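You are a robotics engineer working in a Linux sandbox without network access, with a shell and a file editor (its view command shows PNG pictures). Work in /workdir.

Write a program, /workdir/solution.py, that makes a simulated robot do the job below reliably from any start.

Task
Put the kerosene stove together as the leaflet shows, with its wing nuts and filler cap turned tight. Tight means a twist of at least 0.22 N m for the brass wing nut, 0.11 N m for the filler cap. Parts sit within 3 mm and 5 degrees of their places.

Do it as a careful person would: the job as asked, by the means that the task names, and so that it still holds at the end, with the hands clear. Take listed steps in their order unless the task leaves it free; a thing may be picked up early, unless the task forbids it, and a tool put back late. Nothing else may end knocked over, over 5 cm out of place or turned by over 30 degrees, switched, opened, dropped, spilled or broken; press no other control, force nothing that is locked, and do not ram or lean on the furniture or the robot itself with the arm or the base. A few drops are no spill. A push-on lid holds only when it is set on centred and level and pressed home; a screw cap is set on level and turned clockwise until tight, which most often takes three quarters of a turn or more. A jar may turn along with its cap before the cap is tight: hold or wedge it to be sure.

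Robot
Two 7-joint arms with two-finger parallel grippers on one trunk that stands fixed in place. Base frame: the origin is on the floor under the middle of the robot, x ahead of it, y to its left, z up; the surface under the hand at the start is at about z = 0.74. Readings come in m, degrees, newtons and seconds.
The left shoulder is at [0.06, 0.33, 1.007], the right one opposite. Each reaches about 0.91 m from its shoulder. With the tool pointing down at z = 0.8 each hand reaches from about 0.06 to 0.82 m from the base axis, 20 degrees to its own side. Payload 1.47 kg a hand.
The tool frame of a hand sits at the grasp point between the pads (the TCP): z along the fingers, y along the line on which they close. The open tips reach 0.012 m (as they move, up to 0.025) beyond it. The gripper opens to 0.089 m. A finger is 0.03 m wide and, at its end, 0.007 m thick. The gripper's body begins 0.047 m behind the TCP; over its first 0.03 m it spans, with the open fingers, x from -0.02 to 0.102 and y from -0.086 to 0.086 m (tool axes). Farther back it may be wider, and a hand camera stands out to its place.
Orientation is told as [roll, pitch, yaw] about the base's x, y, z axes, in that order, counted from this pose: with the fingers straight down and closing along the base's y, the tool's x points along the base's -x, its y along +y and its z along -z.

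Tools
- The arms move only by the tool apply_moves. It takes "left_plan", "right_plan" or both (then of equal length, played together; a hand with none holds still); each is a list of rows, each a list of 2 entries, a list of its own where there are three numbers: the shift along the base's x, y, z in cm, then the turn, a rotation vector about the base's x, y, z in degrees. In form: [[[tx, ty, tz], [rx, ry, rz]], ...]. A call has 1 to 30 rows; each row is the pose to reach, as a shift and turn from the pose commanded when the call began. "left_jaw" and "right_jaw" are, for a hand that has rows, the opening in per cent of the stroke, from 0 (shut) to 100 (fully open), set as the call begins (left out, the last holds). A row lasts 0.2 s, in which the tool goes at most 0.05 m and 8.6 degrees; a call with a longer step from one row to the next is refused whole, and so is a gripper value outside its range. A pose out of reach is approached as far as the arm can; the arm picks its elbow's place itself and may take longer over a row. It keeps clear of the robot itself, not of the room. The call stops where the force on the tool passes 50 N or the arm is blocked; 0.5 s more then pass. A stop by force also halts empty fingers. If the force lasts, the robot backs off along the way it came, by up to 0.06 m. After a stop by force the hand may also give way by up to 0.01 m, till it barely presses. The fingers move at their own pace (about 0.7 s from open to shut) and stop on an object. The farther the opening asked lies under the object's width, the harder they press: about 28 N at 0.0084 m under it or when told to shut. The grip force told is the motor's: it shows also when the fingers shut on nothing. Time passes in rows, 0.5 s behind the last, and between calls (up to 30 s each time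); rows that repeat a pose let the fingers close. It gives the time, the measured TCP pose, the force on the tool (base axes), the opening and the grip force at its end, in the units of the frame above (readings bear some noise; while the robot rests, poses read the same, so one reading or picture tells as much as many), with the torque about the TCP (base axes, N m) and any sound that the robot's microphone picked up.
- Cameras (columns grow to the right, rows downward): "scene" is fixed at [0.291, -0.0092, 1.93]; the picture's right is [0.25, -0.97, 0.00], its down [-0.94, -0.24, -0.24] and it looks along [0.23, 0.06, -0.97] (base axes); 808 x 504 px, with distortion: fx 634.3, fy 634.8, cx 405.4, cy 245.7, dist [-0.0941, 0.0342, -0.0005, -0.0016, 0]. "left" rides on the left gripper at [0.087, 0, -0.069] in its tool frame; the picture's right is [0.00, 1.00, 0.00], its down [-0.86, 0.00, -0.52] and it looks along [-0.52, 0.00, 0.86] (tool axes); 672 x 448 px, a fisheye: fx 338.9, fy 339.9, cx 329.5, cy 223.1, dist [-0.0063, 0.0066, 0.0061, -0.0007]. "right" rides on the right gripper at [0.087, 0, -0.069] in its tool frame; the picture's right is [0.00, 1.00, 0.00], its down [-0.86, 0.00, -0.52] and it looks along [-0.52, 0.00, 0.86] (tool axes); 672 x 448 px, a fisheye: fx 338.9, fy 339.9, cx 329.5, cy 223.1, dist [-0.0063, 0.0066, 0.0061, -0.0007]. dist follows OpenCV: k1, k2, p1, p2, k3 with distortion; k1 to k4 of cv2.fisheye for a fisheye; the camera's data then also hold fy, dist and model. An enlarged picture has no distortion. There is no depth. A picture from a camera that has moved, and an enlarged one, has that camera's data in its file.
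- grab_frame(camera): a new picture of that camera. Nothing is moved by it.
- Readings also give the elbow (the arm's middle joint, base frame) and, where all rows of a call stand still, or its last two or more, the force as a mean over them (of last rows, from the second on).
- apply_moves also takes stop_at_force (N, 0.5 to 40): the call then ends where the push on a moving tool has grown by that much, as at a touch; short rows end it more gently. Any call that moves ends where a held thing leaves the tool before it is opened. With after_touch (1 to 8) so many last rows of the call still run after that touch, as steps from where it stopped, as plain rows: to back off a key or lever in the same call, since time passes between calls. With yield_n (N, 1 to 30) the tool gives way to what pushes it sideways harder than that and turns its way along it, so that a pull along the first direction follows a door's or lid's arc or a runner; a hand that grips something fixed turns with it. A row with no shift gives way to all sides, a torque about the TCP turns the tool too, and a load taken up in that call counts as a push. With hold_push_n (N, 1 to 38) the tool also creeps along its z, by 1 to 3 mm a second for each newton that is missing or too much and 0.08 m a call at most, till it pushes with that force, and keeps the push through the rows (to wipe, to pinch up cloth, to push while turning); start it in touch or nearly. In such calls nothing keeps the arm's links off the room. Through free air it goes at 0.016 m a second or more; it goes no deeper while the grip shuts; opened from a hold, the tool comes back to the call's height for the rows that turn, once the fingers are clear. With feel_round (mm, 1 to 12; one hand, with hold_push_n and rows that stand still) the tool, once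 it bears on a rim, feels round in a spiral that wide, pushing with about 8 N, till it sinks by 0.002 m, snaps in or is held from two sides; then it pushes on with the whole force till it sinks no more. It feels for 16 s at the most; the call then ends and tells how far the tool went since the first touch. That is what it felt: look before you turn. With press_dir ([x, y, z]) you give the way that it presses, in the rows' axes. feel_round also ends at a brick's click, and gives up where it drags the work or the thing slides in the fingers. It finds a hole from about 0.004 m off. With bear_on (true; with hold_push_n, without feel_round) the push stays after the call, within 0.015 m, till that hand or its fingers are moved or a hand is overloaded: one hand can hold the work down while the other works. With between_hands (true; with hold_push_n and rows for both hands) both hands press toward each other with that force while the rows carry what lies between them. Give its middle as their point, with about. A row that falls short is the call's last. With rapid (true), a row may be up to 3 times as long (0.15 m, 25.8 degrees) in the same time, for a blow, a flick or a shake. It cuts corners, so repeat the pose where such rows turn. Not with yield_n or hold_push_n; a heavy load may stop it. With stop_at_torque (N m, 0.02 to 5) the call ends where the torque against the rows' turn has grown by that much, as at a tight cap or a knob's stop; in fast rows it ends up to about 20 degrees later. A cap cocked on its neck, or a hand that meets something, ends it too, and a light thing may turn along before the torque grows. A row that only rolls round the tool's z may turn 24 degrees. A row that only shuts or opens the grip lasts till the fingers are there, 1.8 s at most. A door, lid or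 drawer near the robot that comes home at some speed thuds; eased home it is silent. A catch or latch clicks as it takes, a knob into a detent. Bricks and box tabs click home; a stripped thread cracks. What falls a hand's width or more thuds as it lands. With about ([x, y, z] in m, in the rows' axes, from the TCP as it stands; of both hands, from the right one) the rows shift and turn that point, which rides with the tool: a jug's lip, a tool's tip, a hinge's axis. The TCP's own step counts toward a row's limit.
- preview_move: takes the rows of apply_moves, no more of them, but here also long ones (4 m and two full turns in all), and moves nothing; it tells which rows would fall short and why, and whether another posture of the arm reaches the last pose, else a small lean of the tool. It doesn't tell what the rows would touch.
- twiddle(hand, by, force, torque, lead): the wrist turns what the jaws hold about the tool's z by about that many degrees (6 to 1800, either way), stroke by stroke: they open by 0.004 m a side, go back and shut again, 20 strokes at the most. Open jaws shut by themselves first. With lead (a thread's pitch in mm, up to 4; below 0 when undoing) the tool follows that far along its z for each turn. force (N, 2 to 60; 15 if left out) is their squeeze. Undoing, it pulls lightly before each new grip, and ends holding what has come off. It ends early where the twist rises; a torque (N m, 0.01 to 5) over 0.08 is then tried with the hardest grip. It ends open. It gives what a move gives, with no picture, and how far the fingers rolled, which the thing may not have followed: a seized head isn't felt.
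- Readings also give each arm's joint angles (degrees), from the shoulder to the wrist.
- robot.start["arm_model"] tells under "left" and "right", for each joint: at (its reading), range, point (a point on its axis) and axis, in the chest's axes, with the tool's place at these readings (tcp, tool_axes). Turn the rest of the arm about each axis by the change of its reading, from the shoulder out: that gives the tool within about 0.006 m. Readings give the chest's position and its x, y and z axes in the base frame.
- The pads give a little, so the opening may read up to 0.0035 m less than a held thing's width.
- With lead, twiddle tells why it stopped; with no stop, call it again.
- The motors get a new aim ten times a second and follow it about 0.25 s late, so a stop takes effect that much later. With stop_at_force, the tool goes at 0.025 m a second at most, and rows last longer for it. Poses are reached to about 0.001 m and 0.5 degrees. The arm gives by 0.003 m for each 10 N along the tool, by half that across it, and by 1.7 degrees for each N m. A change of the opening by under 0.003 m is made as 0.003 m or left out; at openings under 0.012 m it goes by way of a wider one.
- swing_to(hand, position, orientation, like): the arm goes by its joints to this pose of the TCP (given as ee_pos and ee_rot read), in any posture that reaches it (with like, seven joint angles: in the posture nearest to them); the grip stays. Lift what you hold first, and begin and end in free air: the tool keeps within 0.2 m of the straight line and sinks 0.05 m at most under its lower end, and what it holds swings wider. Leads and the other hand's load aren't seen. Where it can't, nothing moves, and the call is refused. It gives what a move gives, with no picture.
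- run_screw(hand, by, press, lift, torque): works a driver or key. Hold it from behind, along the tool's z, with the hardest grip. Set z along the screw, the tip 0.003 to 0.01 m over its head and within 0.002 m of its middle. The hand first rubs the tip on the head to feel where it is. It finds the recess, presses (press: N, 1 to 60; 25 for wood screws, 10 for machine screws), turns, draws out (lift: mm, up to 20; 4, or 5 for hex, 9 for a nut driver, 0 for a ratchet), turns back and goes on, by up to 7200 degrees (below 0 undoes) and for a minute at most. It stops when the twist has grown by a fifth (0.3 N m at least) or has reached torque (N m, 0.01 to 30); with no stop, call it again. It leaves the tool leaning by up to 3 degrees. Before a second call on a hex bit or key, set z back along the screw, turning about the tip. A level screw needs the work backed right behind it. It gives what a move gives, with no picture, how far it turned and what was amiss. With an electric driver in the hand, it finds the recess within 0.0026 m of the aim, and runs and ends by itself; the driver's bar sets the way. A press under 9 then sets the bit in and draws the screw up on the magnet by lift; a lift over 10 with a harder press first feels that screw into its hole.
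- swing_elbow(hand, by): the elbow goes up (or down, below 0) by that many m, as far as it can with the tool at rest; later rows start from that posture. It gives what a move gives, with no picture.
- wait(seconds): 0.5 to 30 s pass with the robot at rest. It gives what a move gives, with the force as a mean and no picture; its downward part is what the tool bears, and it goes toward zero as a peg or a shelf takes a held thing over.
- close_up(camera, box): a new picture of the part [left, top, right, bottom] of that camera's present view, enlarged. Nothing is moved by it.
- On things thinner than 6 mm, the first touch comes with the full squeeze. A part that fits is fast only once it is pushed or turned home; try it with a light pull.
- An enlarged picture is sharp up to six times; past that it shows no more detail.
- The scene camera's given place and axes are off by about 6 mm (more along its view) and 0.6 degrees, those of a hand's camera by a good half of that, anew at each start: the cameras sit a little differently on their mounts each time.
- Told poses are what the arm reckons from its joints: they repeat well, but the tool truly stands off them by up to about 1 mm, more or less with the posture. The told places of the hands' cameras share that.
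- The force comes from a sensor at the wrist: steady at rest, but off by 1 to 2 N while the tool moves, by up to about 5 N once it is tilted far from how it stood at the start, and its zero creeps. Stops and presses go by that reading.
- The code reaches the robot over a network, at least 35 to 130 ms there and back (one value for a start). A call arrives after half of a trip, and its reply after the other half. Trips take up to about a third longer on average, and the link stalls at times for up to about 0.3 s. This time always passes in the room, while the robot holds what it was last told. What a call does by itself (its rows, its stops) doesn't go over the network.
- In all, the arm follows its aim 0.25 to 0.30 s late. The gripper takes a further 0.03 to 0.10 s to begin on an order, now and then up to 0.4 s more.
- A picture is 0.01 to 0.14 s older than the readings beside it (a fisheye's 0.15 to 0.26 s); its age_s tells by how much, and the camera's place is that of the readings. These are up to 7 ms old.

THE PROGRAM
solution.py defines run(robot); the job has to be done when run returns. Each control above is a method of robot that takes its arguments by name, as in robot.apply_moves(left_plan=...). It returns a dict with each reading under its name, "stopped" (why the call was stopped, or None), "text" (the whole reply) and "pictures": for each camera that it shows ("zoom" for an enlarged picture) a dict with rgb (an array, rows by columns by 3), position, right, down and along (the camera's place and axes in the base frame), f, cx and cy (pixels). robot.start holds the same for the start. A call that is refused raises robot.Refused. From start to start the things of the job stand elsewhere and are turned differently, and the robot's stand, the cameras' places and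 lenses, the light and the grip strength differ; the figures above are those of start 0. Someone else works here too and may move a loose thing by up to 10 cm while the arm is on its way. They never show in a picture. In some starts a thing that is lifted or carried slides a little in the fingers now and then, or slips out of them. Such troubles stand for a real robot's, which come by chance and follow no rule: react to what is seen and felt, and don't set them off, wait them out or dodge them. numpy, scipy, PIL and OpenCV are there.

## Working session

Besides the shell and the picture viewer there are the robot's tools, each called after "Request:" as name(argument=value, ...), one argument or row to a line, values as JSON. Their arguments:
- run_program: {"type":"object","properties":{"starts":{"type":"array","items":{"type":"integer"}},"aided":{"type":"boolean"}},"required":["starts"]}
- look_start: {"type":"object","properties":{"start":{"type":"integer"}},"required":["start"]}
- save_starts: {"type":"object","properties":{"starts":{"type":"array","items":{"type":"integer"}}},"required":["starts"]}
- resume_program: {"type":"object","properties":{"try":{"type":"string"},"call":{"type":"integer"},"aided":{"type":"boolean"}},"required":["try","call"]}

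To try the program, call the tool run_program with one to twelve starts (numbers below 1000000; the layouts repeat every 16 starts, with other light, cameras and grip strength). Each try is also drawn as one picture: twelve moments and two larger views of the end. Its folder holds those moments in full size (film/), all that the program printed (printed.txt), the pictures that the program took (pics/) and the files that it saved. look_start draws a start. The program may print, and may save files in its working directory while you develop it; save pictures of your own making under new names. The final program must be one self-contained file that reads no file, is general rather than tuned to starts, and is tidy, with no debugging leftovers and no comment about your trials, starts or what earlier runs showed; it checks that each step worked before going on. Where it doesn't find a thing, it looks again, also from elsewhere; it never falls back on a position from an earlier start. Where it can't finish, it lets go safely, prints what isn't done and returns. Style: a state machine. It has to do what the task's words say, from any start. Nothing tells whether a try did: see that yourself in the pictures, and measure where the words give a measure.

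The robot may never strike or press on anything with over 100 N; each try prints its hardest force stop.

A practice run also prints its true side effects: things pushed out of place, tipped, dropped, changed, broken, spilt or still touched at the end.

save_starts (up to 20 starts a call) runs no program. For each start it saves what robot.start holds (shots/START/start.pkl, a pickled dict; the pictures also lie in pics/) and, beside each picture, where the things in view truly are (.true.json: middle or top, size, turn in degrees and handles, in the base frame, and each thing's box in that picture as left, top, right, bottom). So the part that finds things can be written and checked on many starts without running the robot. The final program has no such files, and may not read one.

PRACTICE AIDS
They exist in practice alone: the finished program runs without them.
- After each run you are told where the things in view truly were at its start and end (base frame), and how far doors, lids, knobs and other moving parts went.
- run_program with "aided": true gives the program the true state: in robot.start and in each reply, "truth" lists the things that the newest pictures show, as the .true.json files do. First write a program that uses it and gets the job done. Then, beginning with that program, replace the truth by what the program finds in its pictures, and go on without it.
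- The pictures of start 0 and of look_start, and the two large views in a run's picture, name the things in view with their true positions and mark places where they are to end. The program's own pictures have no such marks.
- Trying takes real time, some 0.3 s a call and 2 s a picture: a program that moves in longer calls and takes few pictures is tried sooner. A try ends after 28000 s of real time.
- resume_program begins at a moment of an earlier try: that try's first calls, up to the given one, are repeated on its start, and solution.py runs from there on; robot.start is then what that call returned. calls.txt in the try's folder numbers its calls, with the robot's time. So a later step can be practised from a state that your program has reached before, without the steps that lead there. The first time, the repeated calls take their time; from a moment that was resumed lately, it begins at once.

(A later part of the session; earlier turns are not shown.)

```bash
cd /workdir && cat src/f_planner.py
```

```text
# ---------------------------------------------------------------------------------------------- planning

POST_REACH = 0.665
SLID = ("tank", "rack")


@dataclass
class Errand:
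    """A part's way to its seat or to another place on the table; the tank and the rack are slid there."""
    thing: Thing
    arm: Arm
    grip: Grip
    goal: np.ndarray
    seat: Seat
    effort: float

    def is_like(self, thing, arm, grip):
        return self.thing is thing and self.arm is arm and abs(self.grip.pose[2] - grip.pose[2]).max() < 1e-6


class Planner:
    """Chooses what to move next, with which hand and by which grip."""

    def __init__(self, bench):
        self.bench, self.arms = bench, bench.arms
        self.failures = []

    def effort(self, arm, poses, opening, lift, obstacles):
        """What speaks against each pose of the hand and the way straight up from it: infinite where it can't be."""
        room = np.minimum(arm.room(poses), arm.room(shifted(poses, z=lift)))
        leans = np.degrees(np.arccos(np.clip(-poses[:, 2, 2], -1, 1)))
        efforts = np.where(room > 0, np.maximum(0, 25 - room) / 10 + np.maximum(0, leans - 35) / 4, np.inf)
        gaps = np.where(room > 0, ROOMY, 0)
        for height in (0, 0.025, 0.05, 0.08, 0.11, 0.14, 0.17, 0.2):
            free = gaps > MM
            if free.any():
                gaps[free] = np.minimum(gaps[free], self.bench.clearance(shifted(poses[free], z=height), opening, obstacles))
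        return efforts + np.where(gaps > MM, np.maximum(0, 8 * MM - gaps) / (4 * MM), np.inf)

    def effort_in_sight(self, arm, poses, opening, lift, obstacles):
        """The effort, and more where the camera of the lifted hand can't see its fingertips or their place below."""
        lifted = shifted(poses, z=lift)
        tips = carry(np.array([poses, lifted]), np.array([(0, -6, 15), (0, 6, 15)]) * MM)
        eyes = np.broadcast_to((lifted @ CAMERA)[:, None, :3, 3], tips.shape)
        blind = hidden(tips.reshape(-1, 3), eyes.reshape(-1, 3), obstacles).reshape(tips.shape[:3]).mean((0, 2))
        return self.effort(arm, poses, opening, lift, obstacles) + 2.5 * blind

    def errand(self, thing, goals=(), seat=ON_THE_TABLE, obstacles=None, grips=None):
        """The easiest way to pick a thing up and to put it at one of the goals, if there are any; or None.

        With obstacles of its own the errand is only a supposed one, and its paths aren't checked.
        """
        grips, turns = (grips, [0]) if grips else GRIPS[thing.kind]
        supposed = obstacles is not None or not len(goals)
        if obstacles is None:
            obstacles = self.bench.others(thing, *self.bench.contents(thing))
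        best = Errand(thing, None, None, None, seat, np.inf)
        for grip, arm in itertools.product(grips, self.arms):
            cost = grip.cost + sum(failed.is_like(thing, arm, grip) for failed in self.failures)
            if best.effort <= cost:
                continue
            holds = frame(yaw=np.array(turns)) @ grip.pose
            efforts = cost + self.effort_in_sight(arm, thing.pose @ holds, grip.opening, grip.lift, obstacles)
            known, options = {}, []
            for index in np.argsort(efforts):
                if efforts[index] >= min([best.effort] + [option.effort + 0.5 for option in options]):
                    break
                there = [0.0]
                if len(goals):
                    poses = shifted(goals @ holds[index], z=seat.rest)
                    keys = [tuple(np.round(pose, 4).flat) for pose in poses]
                    if any(key not in known for key in keys):
                        lift = seat.hover * MM - seat.rest
                        known.update(zip(keys, self.effort_in_sight(arm, poses, grip.release, lift, obstacles)))
                    there = [known[key] for key in keys]
                goal = goals[np.argmin(there)] if len(goals) else None
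                options.append(Errand(thing, arm, grip.turned(turns[index]), goal, seat, efforts[index] + min(there)))
            options = sorted((option for option in options if option.effort < best.effort), key=lambda option: option.effort)
            best = next((option for option in options[:2] if supposed or self.has_paths(option, obstacles)), best)
        return best if best.arm else None

    def has_paths(self, errand, obstacles):
        arm, grip = errand.arm, errand.grip
        load = Load(errand.thing, inverse(grip.pose), grip)
        obstacles = obstacles + [other.hand(other.rest_pose, STROKE) for other in self.arms if other is not arm]
        above = shifted(errand.thing.pose @ grip.pose, z=grip.lift)
        there = shifted(errand.goal @ grip.pose, z=errand.seat.hover * MM)
        legs = [(arm.rest_pose, above, grip.opening, None)]
        if errand.thing.kind not in SLID:
            legs.append((above, there, grip.width, load))
        return all(self.bench.route(arm, np.array(ends), lambda poses: self.bench.clearance(poses, opening, obstacles, held))
                   is not None for *ends, opening, held in legs)

    def to_seat(self, thing, seat, obstacles=None):
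        return self.errand(thing, self.bench.tank.pose @ seat.pose(np.array(seat.yaws)), seat, obstacles)

    def next_errand(self, seat):
        """The errand that fills the seat, or one that has to come before it."""
        first = self.fetch_tank_near() if not self.bench.contents(self.bench.tank) else None
        if seat.kind == "plate":
            first = self.clear_under_plate(seat)
        if first:
            return first
        parts = self.bench.loose(seat.kind)
        errands = filter(None, (self.to_seat(part, seat) for part in parts))
        errand = next(errands, None) if seat.kind == "wick" else min(errands, key=lambda e: e.effort, default=None)
        for part in parts:
            errand = errand or (self.relay(part, seat) if self.errand(part) else self.uncover(part))
        if not errand:
            raise Trouble(f"no hand can bring the {seat.kind} to its place")
        return errand

    def spots(self, thing, kept_free=()):
        """Free places for the thing on the table, the best first."""
        outlines = [footprint(other) for other in self.bench.others(thing)] + list(kept_free)
        tank, radius, rated = self.bench.tank, thing.shape.reach, []
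        for spot in itertools.product(span(0.24, 0.76, 0.02), span(-0.5, 0.6, 0.02), [TABLE]):
            if outside(self.bench.outline, spot) < -radius:
                room = min(length(spot - tank.position) - 0.17, *(outside(outline, spot) for outline in outlines)) - radius
                farthest = max(length(arm.shoulder[:2] - spot[:2]) for arm in self.arms)
                if room > 0.015:
                    rated.append((0.15 * farthest - min(room, 0.06), spot))
        chosen = []
        for _, spot in sorted(rated):
            if all(length(other - spot) > 0.06 for other in chosen):
                chosen.append(np.array(spot))
        return chosen[:16]

    def relay(self, thing, seat=None, kept_free=()):
        """An errand that puts the thing where it is easy to pick up again and, if given, to take to its seat."""
        obstacles = self.bench.others(thing)
        for spot in self.spots(thing, kept_free):
            goals = frame(spot, yaw=np.arange(0, 360, 30)) @ resting(thing.kind)
            if not self.errand(thing, goals):
                continue
            onward = [self.to_seat(thing.at(goal), seat, obstacles) if seat else self.errand(thing.at(goal), obstacles=obstacles)
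                      for goal in (goals if thing.shape.period or thing.kind == "dipstick" else goals[:1])]
            efforts = np.resize([errand.effort if errand else np.inf for errand in onward], len(goals))
            for tolerance in (0.5, 2, 5):
                usable = goals[efforts < efforts.min() + tolerance]
                errand = len(usable) and self.errand(thing, usable)
                if errand:
                    return errand
        return None

    def fetch_tank_near(self):
        """An errand toward having all three posts within reach of an upright hand, or None if they are.

        The tank is drawn by its foremost stub, and may swing round behind it.
        """
        tank = self.bench.tank
        middle = tank.position[:2]
        posts, stubs = (np.array(list(spots)) @ tank.pose[:2, :2].T * MM for spots in (POSTS, HANDLES))

        def farthest(shift):
            return np.min([length(middle + posts + shift - arm.shoulder[:2]) for arm in self.arms], 0).max()

        if farthest(0) < POST_REACH + 0.01:
            return None
        outlines = {thing: footprint(thing) for thing in self.bench.others(tank, *self.bench.holders)}
        base, options = footprint(tank), []
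        for shift in np.array(list(itertools.product(span(-0.2, 0.04, 0.01), span(-0.16, 0.16, 0.01)))):
            if POST_REACH - 0.03 < farthest(shift) < POST_REACH and outside(self.bench.outline, middle + shift) < -0.055:
                lead = int(np.argmax(stubs @ shift))
                swing = (unit(stubs[lead]) - unit(shift)) * min(0.4 * length(shift), 0.06)
                end = hull(np.vstack([base + shift, base + shift + swing]))
                swept = hull(np.vstack([base, end]))
                blockers = [thing for thing, outline in outlines.items()
                            if gap(swept, outline) < 6 * MM or gap(end, outline) < min(0.03, gap(base, outline))]
                cost = length(shift) + length(swing) + sum(0.02 + 3 * thing.shape.reach for thing in blockers)
                options.append((cost, shift, lead, swept, blockers))
        for _, shift, lead, swept, blockers in sorted(options, key=lambda option: option[0])[:12]:
            if not blockers:
                errand = self.errand(tank, shifted(tank.pose, *shift)[None], grips=handle_grips(list(HANDLES)[lead]))
            else:
                errand = blockers[0].kind != "rack" and self.relay(blockers[0], kept_free=[swept])
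            if errand:
                return errand
        raise Trouble("the tank is out of reach and can't be drawn nearer")

    def clear_under_plate(self, seat):
        """An errand that moves a nut or the pan ring from where the seated plate would bar the way to it, or None."""
        plate = Thing("plate", SHAPES["plate"], self.bench.tank.pose @ seat.pose())
        for part in self.bench.loose("nut") + self.bench.loose("pan ring"):
            now = self.errand(part)
            then = self.errand(part, obstacles=[plate, *self.bench.others(part, *self.bench.all("plate"))])
            if now and (not then or then.effort > now.effort + 1):
                errand = self.relay(part)
                if errand:
                    return errand
        return None

    def uncover(self, part):
        """An errand that moves a neighbour away from a part which no hand can get at, or None."""
        outline = footprint(part)
        neighbours = self.bench.others(part, self.bench.tank, *self.bench.holders)
        for blocker in sorted(neighbours, key=lambda thing: gap(footprint(thing), outline))[:3]:
            rest = self.bench.others(part, blocker, *self.bench.contents(blocker))
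            if self.errand(part, obstacles=rest):
                errand = self.nudge(blocker, part, rest) if blocker.kind == "rack" else self.relay(blocker, None, [outline])
                if errand:
                    return errand
        return None

    def nudge(self, rack, part, rest):
        """An errand that slides the rack a little, so that the part beside it can be picked up."""
        options = []
        for distance, heading in itertools.product((0.02, 0.035), range(0, 360, 45)):
            moved = rack.at(shifted(rack.pose, *polar(distance, bearing(rack.pose[:3, 0]) + heading)))
            on_table = outside(self.bench.outline, moved.position) < max(-0.025, outside(self.bench.outline, rack.position))
            if on_table and all(gap(footprint(rack, moved), footprint(thing)) > min(5 * MM, gap(footprint(rack), footprint(thing)) - MM)
                                for thing in (part, *rest)):
                afterwards, errand = self.errand(part, obstacles=[moved, *rest]), self.errand(rack, moved.pose[None])
                if afterwards and errand:
                    options.append((afterwards.effort + 20 * distance, errand))
        return min(options, key=lambda option: option[0], default=(0, None))[1]

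    def set_down(self, arm):
        """An errand that puts what the hand holds on a free place of the table, or None."""
        thing, obstacles = arm.load.thing, self.bench.others(arm.load.thing)
        for spot in self.spots(thing):
            goals = frame(spot, yaw=np.array(ANY_TURN)) @ resting(thing.kind)
            efforts = self.effort(arm, goals @ inverse(arm.load.pose), arm.load.grip.release, arm.load.grip.lift, obstacles)
            if efforts.min() < np.inf:
                return Errand(thing, arm, arm.load.grip, goals[np.argmin(efforts)], ON_THE_TABLE, efforts.min())
        return None

    def turning_room(self, thing, point, thread):
        """The hand that can turn farthest with its TCP at the point, with the highest and the lowest free yaw."""
        arcs = []
        for arm in self.arms:
            yaws = bearing(point - arm.shoulder) + 180 + np.arange(-145, 146, 5)
            efforts = self.effort(arm, tool_pose(point, yaw=yaws), thread.wide * MM, 0.02, self.bench.others(thing))
            for free, run in itertools.groupby(zip(yaws, efforts), lambda entry: entry[1] < 4):
                run = np.array(list(run))
                if free:
                    arcs.append((min(np.ptp(run[:, 0]), 250) - 10 * run[:, 1].mean(), arm, run[-1, 0], run[0, 0]))
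        _, arm, high, low = max(arcs, key=lambda arc: arc[0], default=(0, None, 0, 0))
        if high - low < (195 if thread.winged else 30):
            raise Trouble(f"no hand has room to turn the {thing.kind}")
        excess = max(0, high - low - 220) / 2
        return arm, high - excess, low + excess
```

```bash
cd /workdir && head -c 29000 src/g_task.py
```

```text
# ----------------------------------------------------------------------------------------------- the job

WORKSPACE = ((0.16, -0.62), (0.92, 0.74))
STATIONS = (((20, 0.42, 20), (15, 0.62, 35), (-25, 0.62, 35), (-45, 0.44, 20), (-10, 0.40, 15)),
            ((35, 0.36, 5), (30, 0.60, 25), (-5, 0.68, 30), (-42, 0.62, 25), (-30, 0.34, 5)))
PARTS = {"tank": 1, "plate": 1, "pan ring": 1, "chimney": 1, "wide sleeve": 1, "narrow sleeve": 1, "spreader": 1,
         "rack": 1, "cap": 1, "dipstick": 1, "nut": 3}
FOUND = 0.2
PECKS = [(0, 0)] + [polar(radius * MM, heading + side) for radius, headings in
                    ((1.7, (0, 60, 120)), (3, (30, 150, 90)), (4.5, (0,))) for heading in headings for side in (0, 180)]
PATIENCE = 8


class State(Enum):
    SURVEY = "survey"
    SEEK = "seek"
    PLAN = "plan"
    FETCH = "fetch"
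    PICK = "pick"
    SLIDE = "slide"
    AIM = "aim"
    INSERT = "insert"
    RELEASE = "release"
    CHECK = "check"
    TIGHTEN = "tighten"
    RECOVER = "recover"
    FINISH = "finish"
    END = "end"


class Builder:
    """The state machine. Each state is a method that gives the next state or raises Trouble."""

    def __init__(self, robot):
        self.link = Link(robot)
        self.arms = [Arm(self.link, side) for side in ("left", "right")]
        self.bench = Bench(self.arms)
        self.planner = Planner(self.bench)
        self.seats = list(LEAFLET)
        self.surveyed = False
        self.placed = None
        self.turned = 0.0
        self.errand = None
        self.last_seen = None
        self.setbacks = 0
        self.misses = 0

    def run(self, state=State.SURVEY):
        while state is not State.END:
            try:
                state = getattr(self, state.value)()
            except Trouble as trouble:
                print(f"Setback: {trouble}.")
                self.setbacks += 1
                if state in (State.FETCH, State.PICK, State.AIM, State.INSERT):
                    self.planner.failures.append(self.errand)
                state = State.RECOVER if self.setbacks < PATIENCE + 3 else State.FINISH

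    # Looking

    def survey(self):
        """Looks over the table with both hands, sets their cameras right on the tank and finds the parts."""
        for arm in self.arms[::-1]:
            arm.rise(max(0.0, 1.12 - arm.aim[2, 3]))
        for arm in sorted(self.arms, key=lambda arm: -arm.outward * arm.aim[1, 3]):
            arm.swing(arm.rest_pose)
        views = {arm: self.scan(arm) for arm in self.arms}
        found = search("tank", sum(views.values(), []), [], WORKSPACE)
        if not found or found[0][0] < FOUND:
            raise Trouble("the tank isn't to be seen")
        self.bench.things = [found[0][1]]
        for arm in self.arms[::-1]:
            self.calibrate(arm, views[arm])
        self.discover(sum(views.values(), []), WORKSPACE)
        self.bench.stake_out(footprint(*self.bench.things))
        self.surveyed = True
        return State.SEEK

    def scan(self, arm):
        views = []
        for heading, radius, pitch in STATIONS[self.setbacks % 2]:
            self.bench.travel(arm, arm.round_shoulder(heading, radius, 1.10, pitch), STROKE)
            views.append(arm.look())
        if arm.white is None:
            arm.white = table_colour(views)
        for view in views:
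            view.white = arm.white
        return views

    def calibrate(self, arm, views):
        """Finds how the hand's camera sits on its mount from views of the tank from several sides."""
        tank = self.bench.tank
        poses, leans = self.bench.viewpoints(arm, tank.middle, np.array([0.26, 0.32]) + 0.03 * (self.setbacks % 2))
        poses = poses[(leans < 52) & (poses[:, 2, 3] > HEADROOM)]
        close = []
        if len(poses):
            turns = Rotation.from_matrix(poses[:, :3, :3])
            spins = arm.joints(poses)[0][:, 6]
            chosen = [int(np.argmin(spins))]
            for _ in range(3):
                chosen.append(int(np.argmax(np.min([(turns * turns[index].inv()).magnitude() for index in chosen], 0))))
            for index in sorted(set(chosen), key=lambda index: spins[index]):
                self.bench.travel(arm, poses[index])
                close.append(arm.look(tank.edges))
        pose, mount, match = fit_mount(tank, close + clearest(views, tank.middle + (0, 0, 0.01), []), [], arm.mount)
        if match.share < max(SEEN, CLEAR - 0.05 - 0.1 * self.setbacks):
            raise Trouble(f"the {arm.side} camera doesn't show the tank clearly")
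        tank.pose, arm.mount = pose, mount
        for view in views:
            view.pose = view.told @ mount

    def missing(self):
        return [kind for kind, count in PARTS.items() if len(self.bench.all(kind)) < count]

    def discover(self, views, window, outline=None):
        """Adds the missing parts that the views show within the window, and not far off the outline."""
        for kind in self.missing():
            for score, thing in search(kind, views, self.bench.things, window, PARTS[kind] - len(self.bench.all(kind))):
                if score >= FOUND and (outline is None or outside(outline, thing.position) < 0.15):
                    self.bench.things.append(thing)

    def take_stock(self, rack):
        """Looks at the rack from near by, and notes the wicks in it."""
        for wick in self.bench.contents(rack):
            self.bench.forget(wick)
        views = []
        for arm, pose in self.outlooks(rack.position):
            self.bench.travel(arm, pose, STROKE)
            views.append(arm.look(np.vstack([rack.edges, rack.edges + (0, 0, 0.04)])))
        rack.pose = fit_on_table(rack, views, self.bench.others(rack), COARSE)[0]
        self.discover(views, around(rack.position, 0.17), self.bench.outline)
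        for wick in wicks_in(rack, views, self.bench.things):
            self.bench.things.append(wick)
            self.bench.holders[wick] = rack

    def seek(self):
        """Looks for missing parts: round the place where one was last seen, then over the whole table."""
        place, self.last_seen = self.last_seen, None
        if place is not None:
            views = []
            for arm, pose in self.outlooks(np.r_[place[:2], TABLE]):
                self.bench.travel(arm, pose, STROKE)
                views.append(arm.look())
            self.discover(views, around(place, 0.2), self.bench.outline)
        if self.missing():
            self.discover([view for arm in self.arms for view in self.scan(arm)], WORKSPACE, self.bench.outline)
        if len(self.bench.all("wick")) < len(WICK_TUBES):
            for rack in self.bench.all("rack"):
                self.take_stock(rack)
        return State.PLAN

    def outlooks(self, point, distances=(0.32, 0.4)):
        """Three poses of the nearer hand that show the point from above and from different sides."""
        arm = min(self.arms, key=lambda arm: length(arm.shoulder - point))
        poses, leans = self.bench.viewpoints(arm, point, distances)
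        blockers = [thing for thing in self.bench.things if thing.distance(point[None])[0] > MM]
        leans = leans + 30 * hidden(point, (poses @ CAMERA)[:, :3, 3], blockers)
        poses = poses[leans < max(35, leans.min(initial=90) + 10)]
        eyes, chosen = (poses @ CAMERA)[:, :3, 3], []
        for _ in range(min(3, len(poses))):
            apart = np.min([length(eyes - eyes[index]) for index in chosen] or [-length(eyes - point)], 0)
            chosen.append(int(np.argmax(apart)))
        return [(arm, poses[index]) for index in chosen]

    def locate(self, thing, view):
        """Where the view shows a thing, which may have been moved with all that is on it; or None."""
        parts = self.bench.contents(thing)
        whole, others = thing.joined(parts), self.bench.others(thing, *parts)
        pose, match = fit(whole, [view], others, reaches=COARSE)
        if match.share < SEEN and thing.kind == "tank":
            pose, match = search_stove(whole, [thing, *parts], view, others)
        if match.share >= SEEN:
            return pose
        for score, found in search(thing.kind, [view], others, around(thing.position, 0.13)):
            if score >= FOUND + 0.1:
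                turn = bearing(found.pose[:3, 0]) - bearing(thing.pose[:3, 0])
                return found.pose @ frame(yaw=wrap(turn, thing.shape.period or 360) - turn)
        return None

    def review(self, view, point):
        """Checks the things round the point against the view; tells whether one of them stands elsewhere."""
        moved = False
        for thing in self.bench.others(*self.bench.holders):
            if length(thing.position[:2] - point[:2]) < 0.12 + thing.shape.radius and view.inside(view.project(thing.middle)):
                pose = self.locate(thing, view)
                if pose is not None and length(thing.at(pose).middle - thing.middle) > 6 * MM:
                    print(f"The {thing.kind} stands elsewhere now.")
                    self.bench.put(thing, pose)
                    moved = True
        return moved

    def lose(self, thing):
        self.last_seen = thing.position
        self.bench.forget(thing)

    # Moving parts

    def plan(self):
        if not self.seats or self.setbacks >= PATIENCE:
            return State.FINISH
        if self.placed:
            return State.TIGHTEN
        if not self.bench.loose(self.seats[0].kind):
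            print(f"Looking again for the {self.seats[0].kind}.")
            self.setbacks += 1
            return State.SEEK
        self.errand = self.planner.next_errand(self.seats[0])
        if self.errand.seat is not ON_THE_TABLE:
            self.errand.goal = inverse(self.bench.tank.pose) @ self.errand.goal
        self.misses = 0
        return State.FETCH

    @property
    def target(self):
        """Where the errand's part is to go; a seat goes along with the tank."""
        return self.errand.goal if self.errand.seat is ON_THE_TABLE else self.bench.tank.pose @ self.errand.goal

    def fetch(self):
        """Takes the hand over the part and looks where it really is."""
        thing, arm, grip = self.errand.thing, self.errand.arm, self.errand.grip
        self.bench.travel(arm, shifted(thing.pose @ grip.pose, z=grip.lift), grip.opening)
        if self.review(arm.look(), thing.position):
            return State.PLAN
        pose, match = find_near(thing, [arm.look(thing.edges)], self.bench.others(thing))
        if match.share < SEEN:
            self.lose(thing)
            raise Trouble(f"the {thing.kind} isn't where it was")
        shift, turn = step_between(thing.pose, pose)
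        self.bench.put(thing, pose)
        return State.PICK if length(shift) < 6 * MM and length(turn) < 12 else State.PLAN

    def pick(self):
        thing, arm, grip = self.errand.thing, self.errand.arm, self.errand.grip
        goal = thing.pose @ grip.pose
        arm.line_up(shifted(goal, z=grip.lift))
        arm.touch(shifted(goal, z=-5 * MM if thing.kind == "plate" else 0))
        if arm.aim[2, 3] > goal[2, 3] + 2.5 * MM:
            raise Trouble(f"the hand met something on its way down to the {thing.kind}")
        arm.set_jaws(0)
        held = inverse(arm.pose) @ thing.pose
        held[1, 3] = inverse(grip.pose)[1, 3]
        arm.load = Load(thing, held, grip)
        if not arm.holding:
            arm.load = None
            raise Trouble(f"the fingers didn't close on the {thing.kind}")
        if thing.kind in SLID:
            return State.SLIDE
        if thing.kind == "plate":
            self.take_deeper(arm)
        arm.load.taken = arm.load.pose
        stopped = arm.follow([shifted(arm.aim, z=grip.lift * share) for share in (0.05, 0.15, 0.3, 0.5, 0.75, 1, 1)])
        if stopped or not arm.holding:
            if not arm.holding:
                arm.load = None
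            raise Trouble(f"the {thing.kind} didn't come up with the hand")
        self.bench.holders.pop(thing, None)
        return State.AIM

    @staticmethod
    def take_deeper(arm):
        """Tips the hand about the finger in the plate's hole, so that the thin edge there slides up the pad."""
        plate = arm.pose @ arm.load.pose
        across = frame(plate[:3, 3], yaw=bearing(plate[:3, 3] - arm.aim[:3, 3]))

        def tipped(pose, hinge, angle):
            return across @ frame((hinge, 0, 0), pitch=angle) @ frame((-hinge, 0, 0)) @ inverse(across) @ pose

        arm.follow(tipped(arm.aim, -0.062, np.array([1.5, 3, 4.5, 6, 6])))
        arm.load.pose = inverse(arm.pose) @ tipped(plate, 0.12, 1.5)

    def slide(self):
        """Draws the tank or the rack along the table, and looks how it has swung about the fingers."""
        thing, arm = self.errand.thing, self.errand.arm
        load, arm.load = arm.load, None
        shift = self.target[:2, 3] - thing.position[:2]
        stopped = arm.go(shifted(arm.aim, *shift), step=5 * MM, stop_at_force=25)
        self.bench.put(thing, shifted(thing.pose, *(arm.pose @ load.pose)[:2, 3] - thing.position[:2]))
        pads = frame((arm.pose @ frame((0, 0, 11 * MM)))[:3, 3])
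        arm.set_jaws(load.grip.opening)
        arm.rise(load.grip.lift)
        view, others = arm.look(), self.bench.others(thing, *self.bench.contents(thing))
        pose, match = find_near(thing.at(best_turn(thing, pads, [view], others, span(-45, 45, 0.5))), [view], others)
        if match.share >= SEEN:
            self.bench.put(thing, pose)
        if stopped:
            raise Trouble(f"the {thing.kind} wouldn't slide ({stopped})")
        return State.PLAN

    def aim(self):
        """Carries the part over its place, and looks how it sits in the fingers and where the tank stands."""
        thing, arm, seat = self.errand.thing, self.errand.arm, self.errand.seat
        clear = max(seat.hover, 236 - seat.level) if seat is not ON_THE_TABLE else seat.hover
        heights = np.linspace(clear, seat.hover, 8) * MM
        above = [shifted(self.target @ inverse(arm.load.pose), z=height) for height in heights]
        self.bench.travel(arm, next((pose for pose in above if arm.room(pose) > 2), above[-1]))
        thing.pose = arm.pose @ arm.load.pose
        if seat is not ON_THE_TABLE:
            self.look_at_stove(arm.look())
            self.bench.move(arm, shifted(self.target @ inverse(arm.load.pose), z=seat.hover * MM))
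        thing.pose = arm.pose @ arm.load.pose
        mouth = thing.at(shifted(self.target, z=seat.entry * MM)).edges
        view = arm.look(np.vstack([thing.edges, mouth]))
        self.look_at_load(arm, view)
        if seat is not ON_THE_TABLE:
            self.look_at_guide(seat, view)
        return State.INSERT

    def look_at_load(self, arm, view):
        """Notes how the part sits in the fingers: as it was taken unless the view shows that it has slid."""
        thing, others = arm.load.thing, self.bench.others(arm.load.thing)
        thing.pose = arm.pose @ arm.load.taken
        pads = arm.pose @ frame((0, 0, fingertip(arm.opening) - 6 * MM))
        pose, match = fit(thing, [view], others, (0.7 * MM, 0.5 * MM, 0.5 * MM, 1.5, 1.5, 1), pads)
        shift, turn = step_between(thing.pose, pose)
        if match.share < CLEAR + 0.1 or length(shift) > 2.5 * MM or length(turn) > 3:
            starts = [pads @ frame((x * MM, 0, z * MM), pitch=pitch) @ inverse(pads) @ thing.pose
                      for x, z in ((0, 0), (0, 5), (-4, 0), (4, 0)) for pitch in (0, -8, 8, -16, 16)]
            slid, better = best_fit(thing, starts, [view], others, (2 * MM, 0.5 * MM, 3 * MM, 2, 8, 2), pads, COARSE)
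            if better.share > match.share + 0.1:
                pose, match = slid, better
        if match.share < SEEN or not arm.holding:
            raise Trouble(f"the {thing.kind} isn't to be seen in the fingers")
        thing.pose, arm.load.pose = pose, inverse(arm.pose) @ pose

    def look_at_stove(self, view):
        """Notes where the tank stands; it is trouble if that is far from where it stood."""
        tank = self.bench.tank
        pose = self.locate(tank, view)
        if pose is None:
            raise Trouble("the tank isn't to be seen")
        shift, turn = step_between(tank.pose, pose)
        self.bench.put(tank, pose)
        if length(shift) > 15 * MM or length(turn) > 8:
            raise Trouble("the tank was moved")

    def look_at_guide(self, seat, view):
        """Notes more exactly where the stove stands, by that part of it which guides the next one."""
        tank, guide = self.bench.tank, self.bench.all(seat.guide)[0]
        pose, match = fit(guide, [view], self.bench.others(guide), (2 * MM, 2 * MM, 0.1 * MM, 0.03, 0.03, 0.1))
        if match.share >= SEEN:
            self.bench.put(tank, shifted(tank.pose, *pose[:2, 3] - guide.position[:2]))

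    def insert(self):
        """Lowers the part by feel; where it lands on a rim, tries again a little to the side."""
        thing, arm, seat = self.errand.thing, self.errand.arm, self.errand.seat
        home = self.target @ inverse(arm.load.pose)
        if self.planner.effort(arm, shifted(home, z=seat.rest)[None], arm.opening, 0, [])[0] == np.inf:
            raise Trouble(f"the {thing.kind} sits so askew that the hand can't set it right")
        end = -3 if seat.drop is None else seat.drop
        for peck in PECKS @ frame(yaw=-arm.yaw)[:2, :2]:
            arm.line_up(shifted(home, *peck, (seat.entry + 6) * MM))
            touched = (arm.touch(shifted(home, *peck, max(end + 1, seat.entry - 6) * MM), step=2 * MM)
                       or arm.touch(shifted(home, *peck, end * MM)))
            if not arm.holding:
                raise Trouble(f"the {thing.kind} slipped out of the fingers")
            if not touched or arm.pose[2, 3] - home[2, 3] < seat.inside * MM:
                return State.RELEASE
            arm.go(shifted(arm.aim, z=home[2, 3] + (seat.entry + 6) * MM - arm.aim[2, 3]), step=0.015)
        raise Trouble(f"the {thing.kind} doesn't go into its place")

    def release(self):
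        thing, arm, seat = self.errand.thing, self.errand.arm, self.errand.seat
        arm.set_jaws(arm.load.grip.release)
        arm.load = None
        thing.pose = shifted(self.target, z=seat.thread.slack * MM if seat.thread else 0)
        arm.rise(min(0.06, seat.hover * MM - seat.rest))
        if seat is ON_THE_TABLE:
            return State.PLAN
        self.bench.holders[thing] = self.bench.tank
        return State.CHECK

    def check(self):
        """Looks whether the part sits in its place, from other sides too if the first view leaves a doubt."""
        thing, arm, seat = self.errand.thing, self.errand.arm, self.errand.seat
        view = arm.look(thing.edges)
        self.look_at_guide(seat, view)
        seated = self.shows_seated(view, thing, seat)
        for arm, pose in [] if seated else self.outlooks(thing.top, (0.22, 0.28, 0.34)):
            if not seated:
                self.bench.travel(arm, pose, STROKE)
                self.look_at_stove(arm.look())
                seated = self.shows_seated(arm.look(thing.edges), thing, seat)
        if not seated:
            self.lose(thing)
            raise Trouble(f"the {thing.kind} doesn't sit in its place")
        if seat.thread:
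            self.placed, self.turned = thing, 0.0
        else:
            self.tick_off()
        return State.PLAN

    def shows_seated(self, view, thing, seat):
        spread = (0.7 * MM, 0.7 * MM, 3 * MM, 1.5, 1.5, 5)
        pose, match = fit(thing, [view], self.bench.others(thing), spread, reaches=COARSE)
        shift = thing.at(pose).middle - thing.middle
        return (match.share >= 0.55 and match.count >= 12 and length(shift[:2]) < 3 * MM
                and abs(shift[2]) < (8 if seat.thread else 3) * MM)

    def tick_off(self):
        print(f"Done: {self.seats.pop(0).kind}.")
        self.placed, self.setbacks = None, 0

    # Screwing

    def tighten(self):
        """Screws the cap or a nut down stroke by stroke until the wrist feels that it is tight."""
        thing, seat, tank = self.placed, self.seats[0], self.bench.tank
        thread = seat.thread
        tips = thread.tips * MM + fingertip(8 * MM if thread.winged else 2 * thing.shape.radius)

        def tool(yaw, rise=0.0):
            return tool_pose(thing.position + (0, 0, tips + rise), yaw=yaw)

        def first_yaw():
            return high - (high - bearing(thing.pose[:3, 0])) % 180 if thread.winged else high

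        arm, high, low = self.planner.turning_room(thing, tool(0, 2 * MM)[:3, 3], thread)
        self.bench.travel(arm, tool(first_yaw(), 0.03), thread.wide * MM)
        self.look_at_screw(arm, thing, seat)
        clearing = 2.5 * MM if thread.winged else 0
        self.bench.move(arm, tool(first_yaw(), 0.025))
        if arm.touch(tool(first_yaw(), clearing)):
            raise Trouble(f"the hand met something on its way down to the {thing.kind}")
        home, zero = (tank.pose @ seat.pose())[2, 3], arm.reading("wrist_torque")[2]
        for stroke in itertools.count():
            start, left = first_yaw(), thread.angle - self.turned
            if left < -1080:
                raise Trouble(f"the {thing.kind} turns without getting tight")
            arm.set_jaws(thread.shut * MM)
            if thread.winged and (stroke % 4 == 0 or left < 360):
                arm.touch(tool(start, -6 * MM), 3)
                thing.pose = shifted(thing.pose, z=arm.pose[2, 3] - tool(start, -0.7 * MM)[2, 3])
            tight, angle = self.screw_in(arm, tool(start, 0 if thread.winged else -0.5 * MM), min(start - low, 190),
                                         left - 360, zero, thread.torque)
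            arm.set_jaws(thread.wide * MM)
            sunk = min(thread.pitch * MM * angle / 360, max(0.0, thing.position[2] - home))
            thing.pose = frame(thing.position - (0, 0, sunk), yaw=start - angle + 9)
            self.turned += max(angle, 30)
            if tight:
                break
            if arm.roll(tool(start - angle, clearing), start - angle - first_yaw(), 22):
                raise Trouble(f"the hand was stopped while turning back over the {thing.kind}")
        arm.rise(0.04)
        if thing.position[2] > home + 3 * MM:
            raise Trouble(f"the {thing.kind} jams before it is down")
        self.tick_off()
        return State.PLAN

    def look_at_screw(self, arm, thing, seat):
        """Notes where the stove stands, and how the cap or nut is turned on it."""
        if self.setbacks:
            self.look_at_stove(arm.look())
        view = arm.look(np.vstack([thing.edges + 0.02, thing.edges - 0.02]))
        self.look_at_guide(seat, view)
        if thing.shape.period:
            poses = thing.pose @ frame(yaw=np.arange(0, thing.shape.period, 15))
            spread = (0.5 * MM, 0.5 * MM, 1.5 * MM, 0.5, 0.5, 10)
            pose, match = best_fit(thing, poses, [view], self.bench.others(thing), spread)
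            if match.share >= SEEN:
                thing.pose = frame(thing.position, yaw=bearing(pose[:3, 0]))

    @staticmethod
    def screw_in(arm, start, limit, free, zero, torque):
        """Turns clockwise up to the limit: fast through the free angle, then slowly, and in steps once the twist grows.

        Gives whether the twist got to the torque or stayed near it for long, and the angle turned.
        """
        angle, wary, firm = 0.0, 0, 0
        while angle < limit - 1:
            if wary:
                step, pace, options = 1.6, 2, {}
            elif angle < free - 10:
                step, pace, options = min(limit, free) - angle, 22, {"stop_at_torque": 0.15}
            else:
                step, pace, options = min(limit - angle, 56), 2, {"stop_at_torque": 0.12}
            stopped = arm.roll(start @ frame(yaw=angle), step, pace, **options)
            if length(arm.reading("ft_force")) > 25:
                raise Trouble("the hand is blocked while turning")
            angle += max(1, wrap(tool_angles(start)[2] - angle - step / 2 - arm.yaw) + step / 2) if stopped else step
            felt = arm.reading("wrist_torque")[2] - zero
            firm += felt > 0.7 * torque
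            if felt >= torque or firm > 16:
                return True, angle
            wary = 6 if felt > 0.08 or (stopped and options) else max(0, wary - 1)
        return False, angle

    # Getting out of trouble

    def recover(self):
        """Takes the hands away from the work, and tries the errand again or puts the part down."""
        for arm in self.arms:
            if arm.load and not arm.holding:
                arm.load.thing.pose = arm.pose @ arm.load.pose
                self.lose(arm.load.thing)
                arm.load = None
            if not arm.load and not arm.is_at(arm.rest_pose):
                arm.set_jaws(min(STROKE, arm.opening + 10 * MM))
            if arm.aim[2, 3] < HEADROOM + 0.1:
                arm.rise(0.06)
        if not self.surveyed:
            return State.SURVEY
        arm = next((arm for arm in self.arms if arm.load), None)
        if not arm:
            return State.SEEK if self.last_seen is not None else State.PLAN
        if arm.twisted:
            self.bench.park(arm)
        self.misses += 1
        if self.setbacks >= PATIENCE or (self.misses >= 2 and arm.load.thing.kind != "wick"):
            self.errand = self.planner.set_down(arm) or self.errand
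        return State.AIM

    def finish(self):
        """Puts down whatever is still held, takes the hands clear and tells what isn't done."""
        for step in (self.take_aside, self.let_go, self.bench.park):
            for arm in self.arms:
                try:
                    step(arm)
                except Trouble as trouble:
                    print(f"Setback: {trouble}.")
        left = ", ".join(seat.kind for seat in self.seats)
        print(f"Not done: {left}." if left else "The stove is put together.")
        return State.END

    def take_aside(self, arm):
        errand = arm.load and self.planner.set_down(arm)
        if errand:
            self.bench.travel(arm, shifted(errand.goal @ inverse(arm.load.pose), z=errand.grip.lift))

    @staticmethod
    def let_go(arm):
        load, arm.load = arm.load, None
        if load:
            arm.touch(shifted(arm.aim, z=TABLE - arm.aim[2, 3]))
            arm.set_jaws(load.grip.release)
            arm.rise(load.grip.lift)


def run(robot):
    Builder(robot).run()
```

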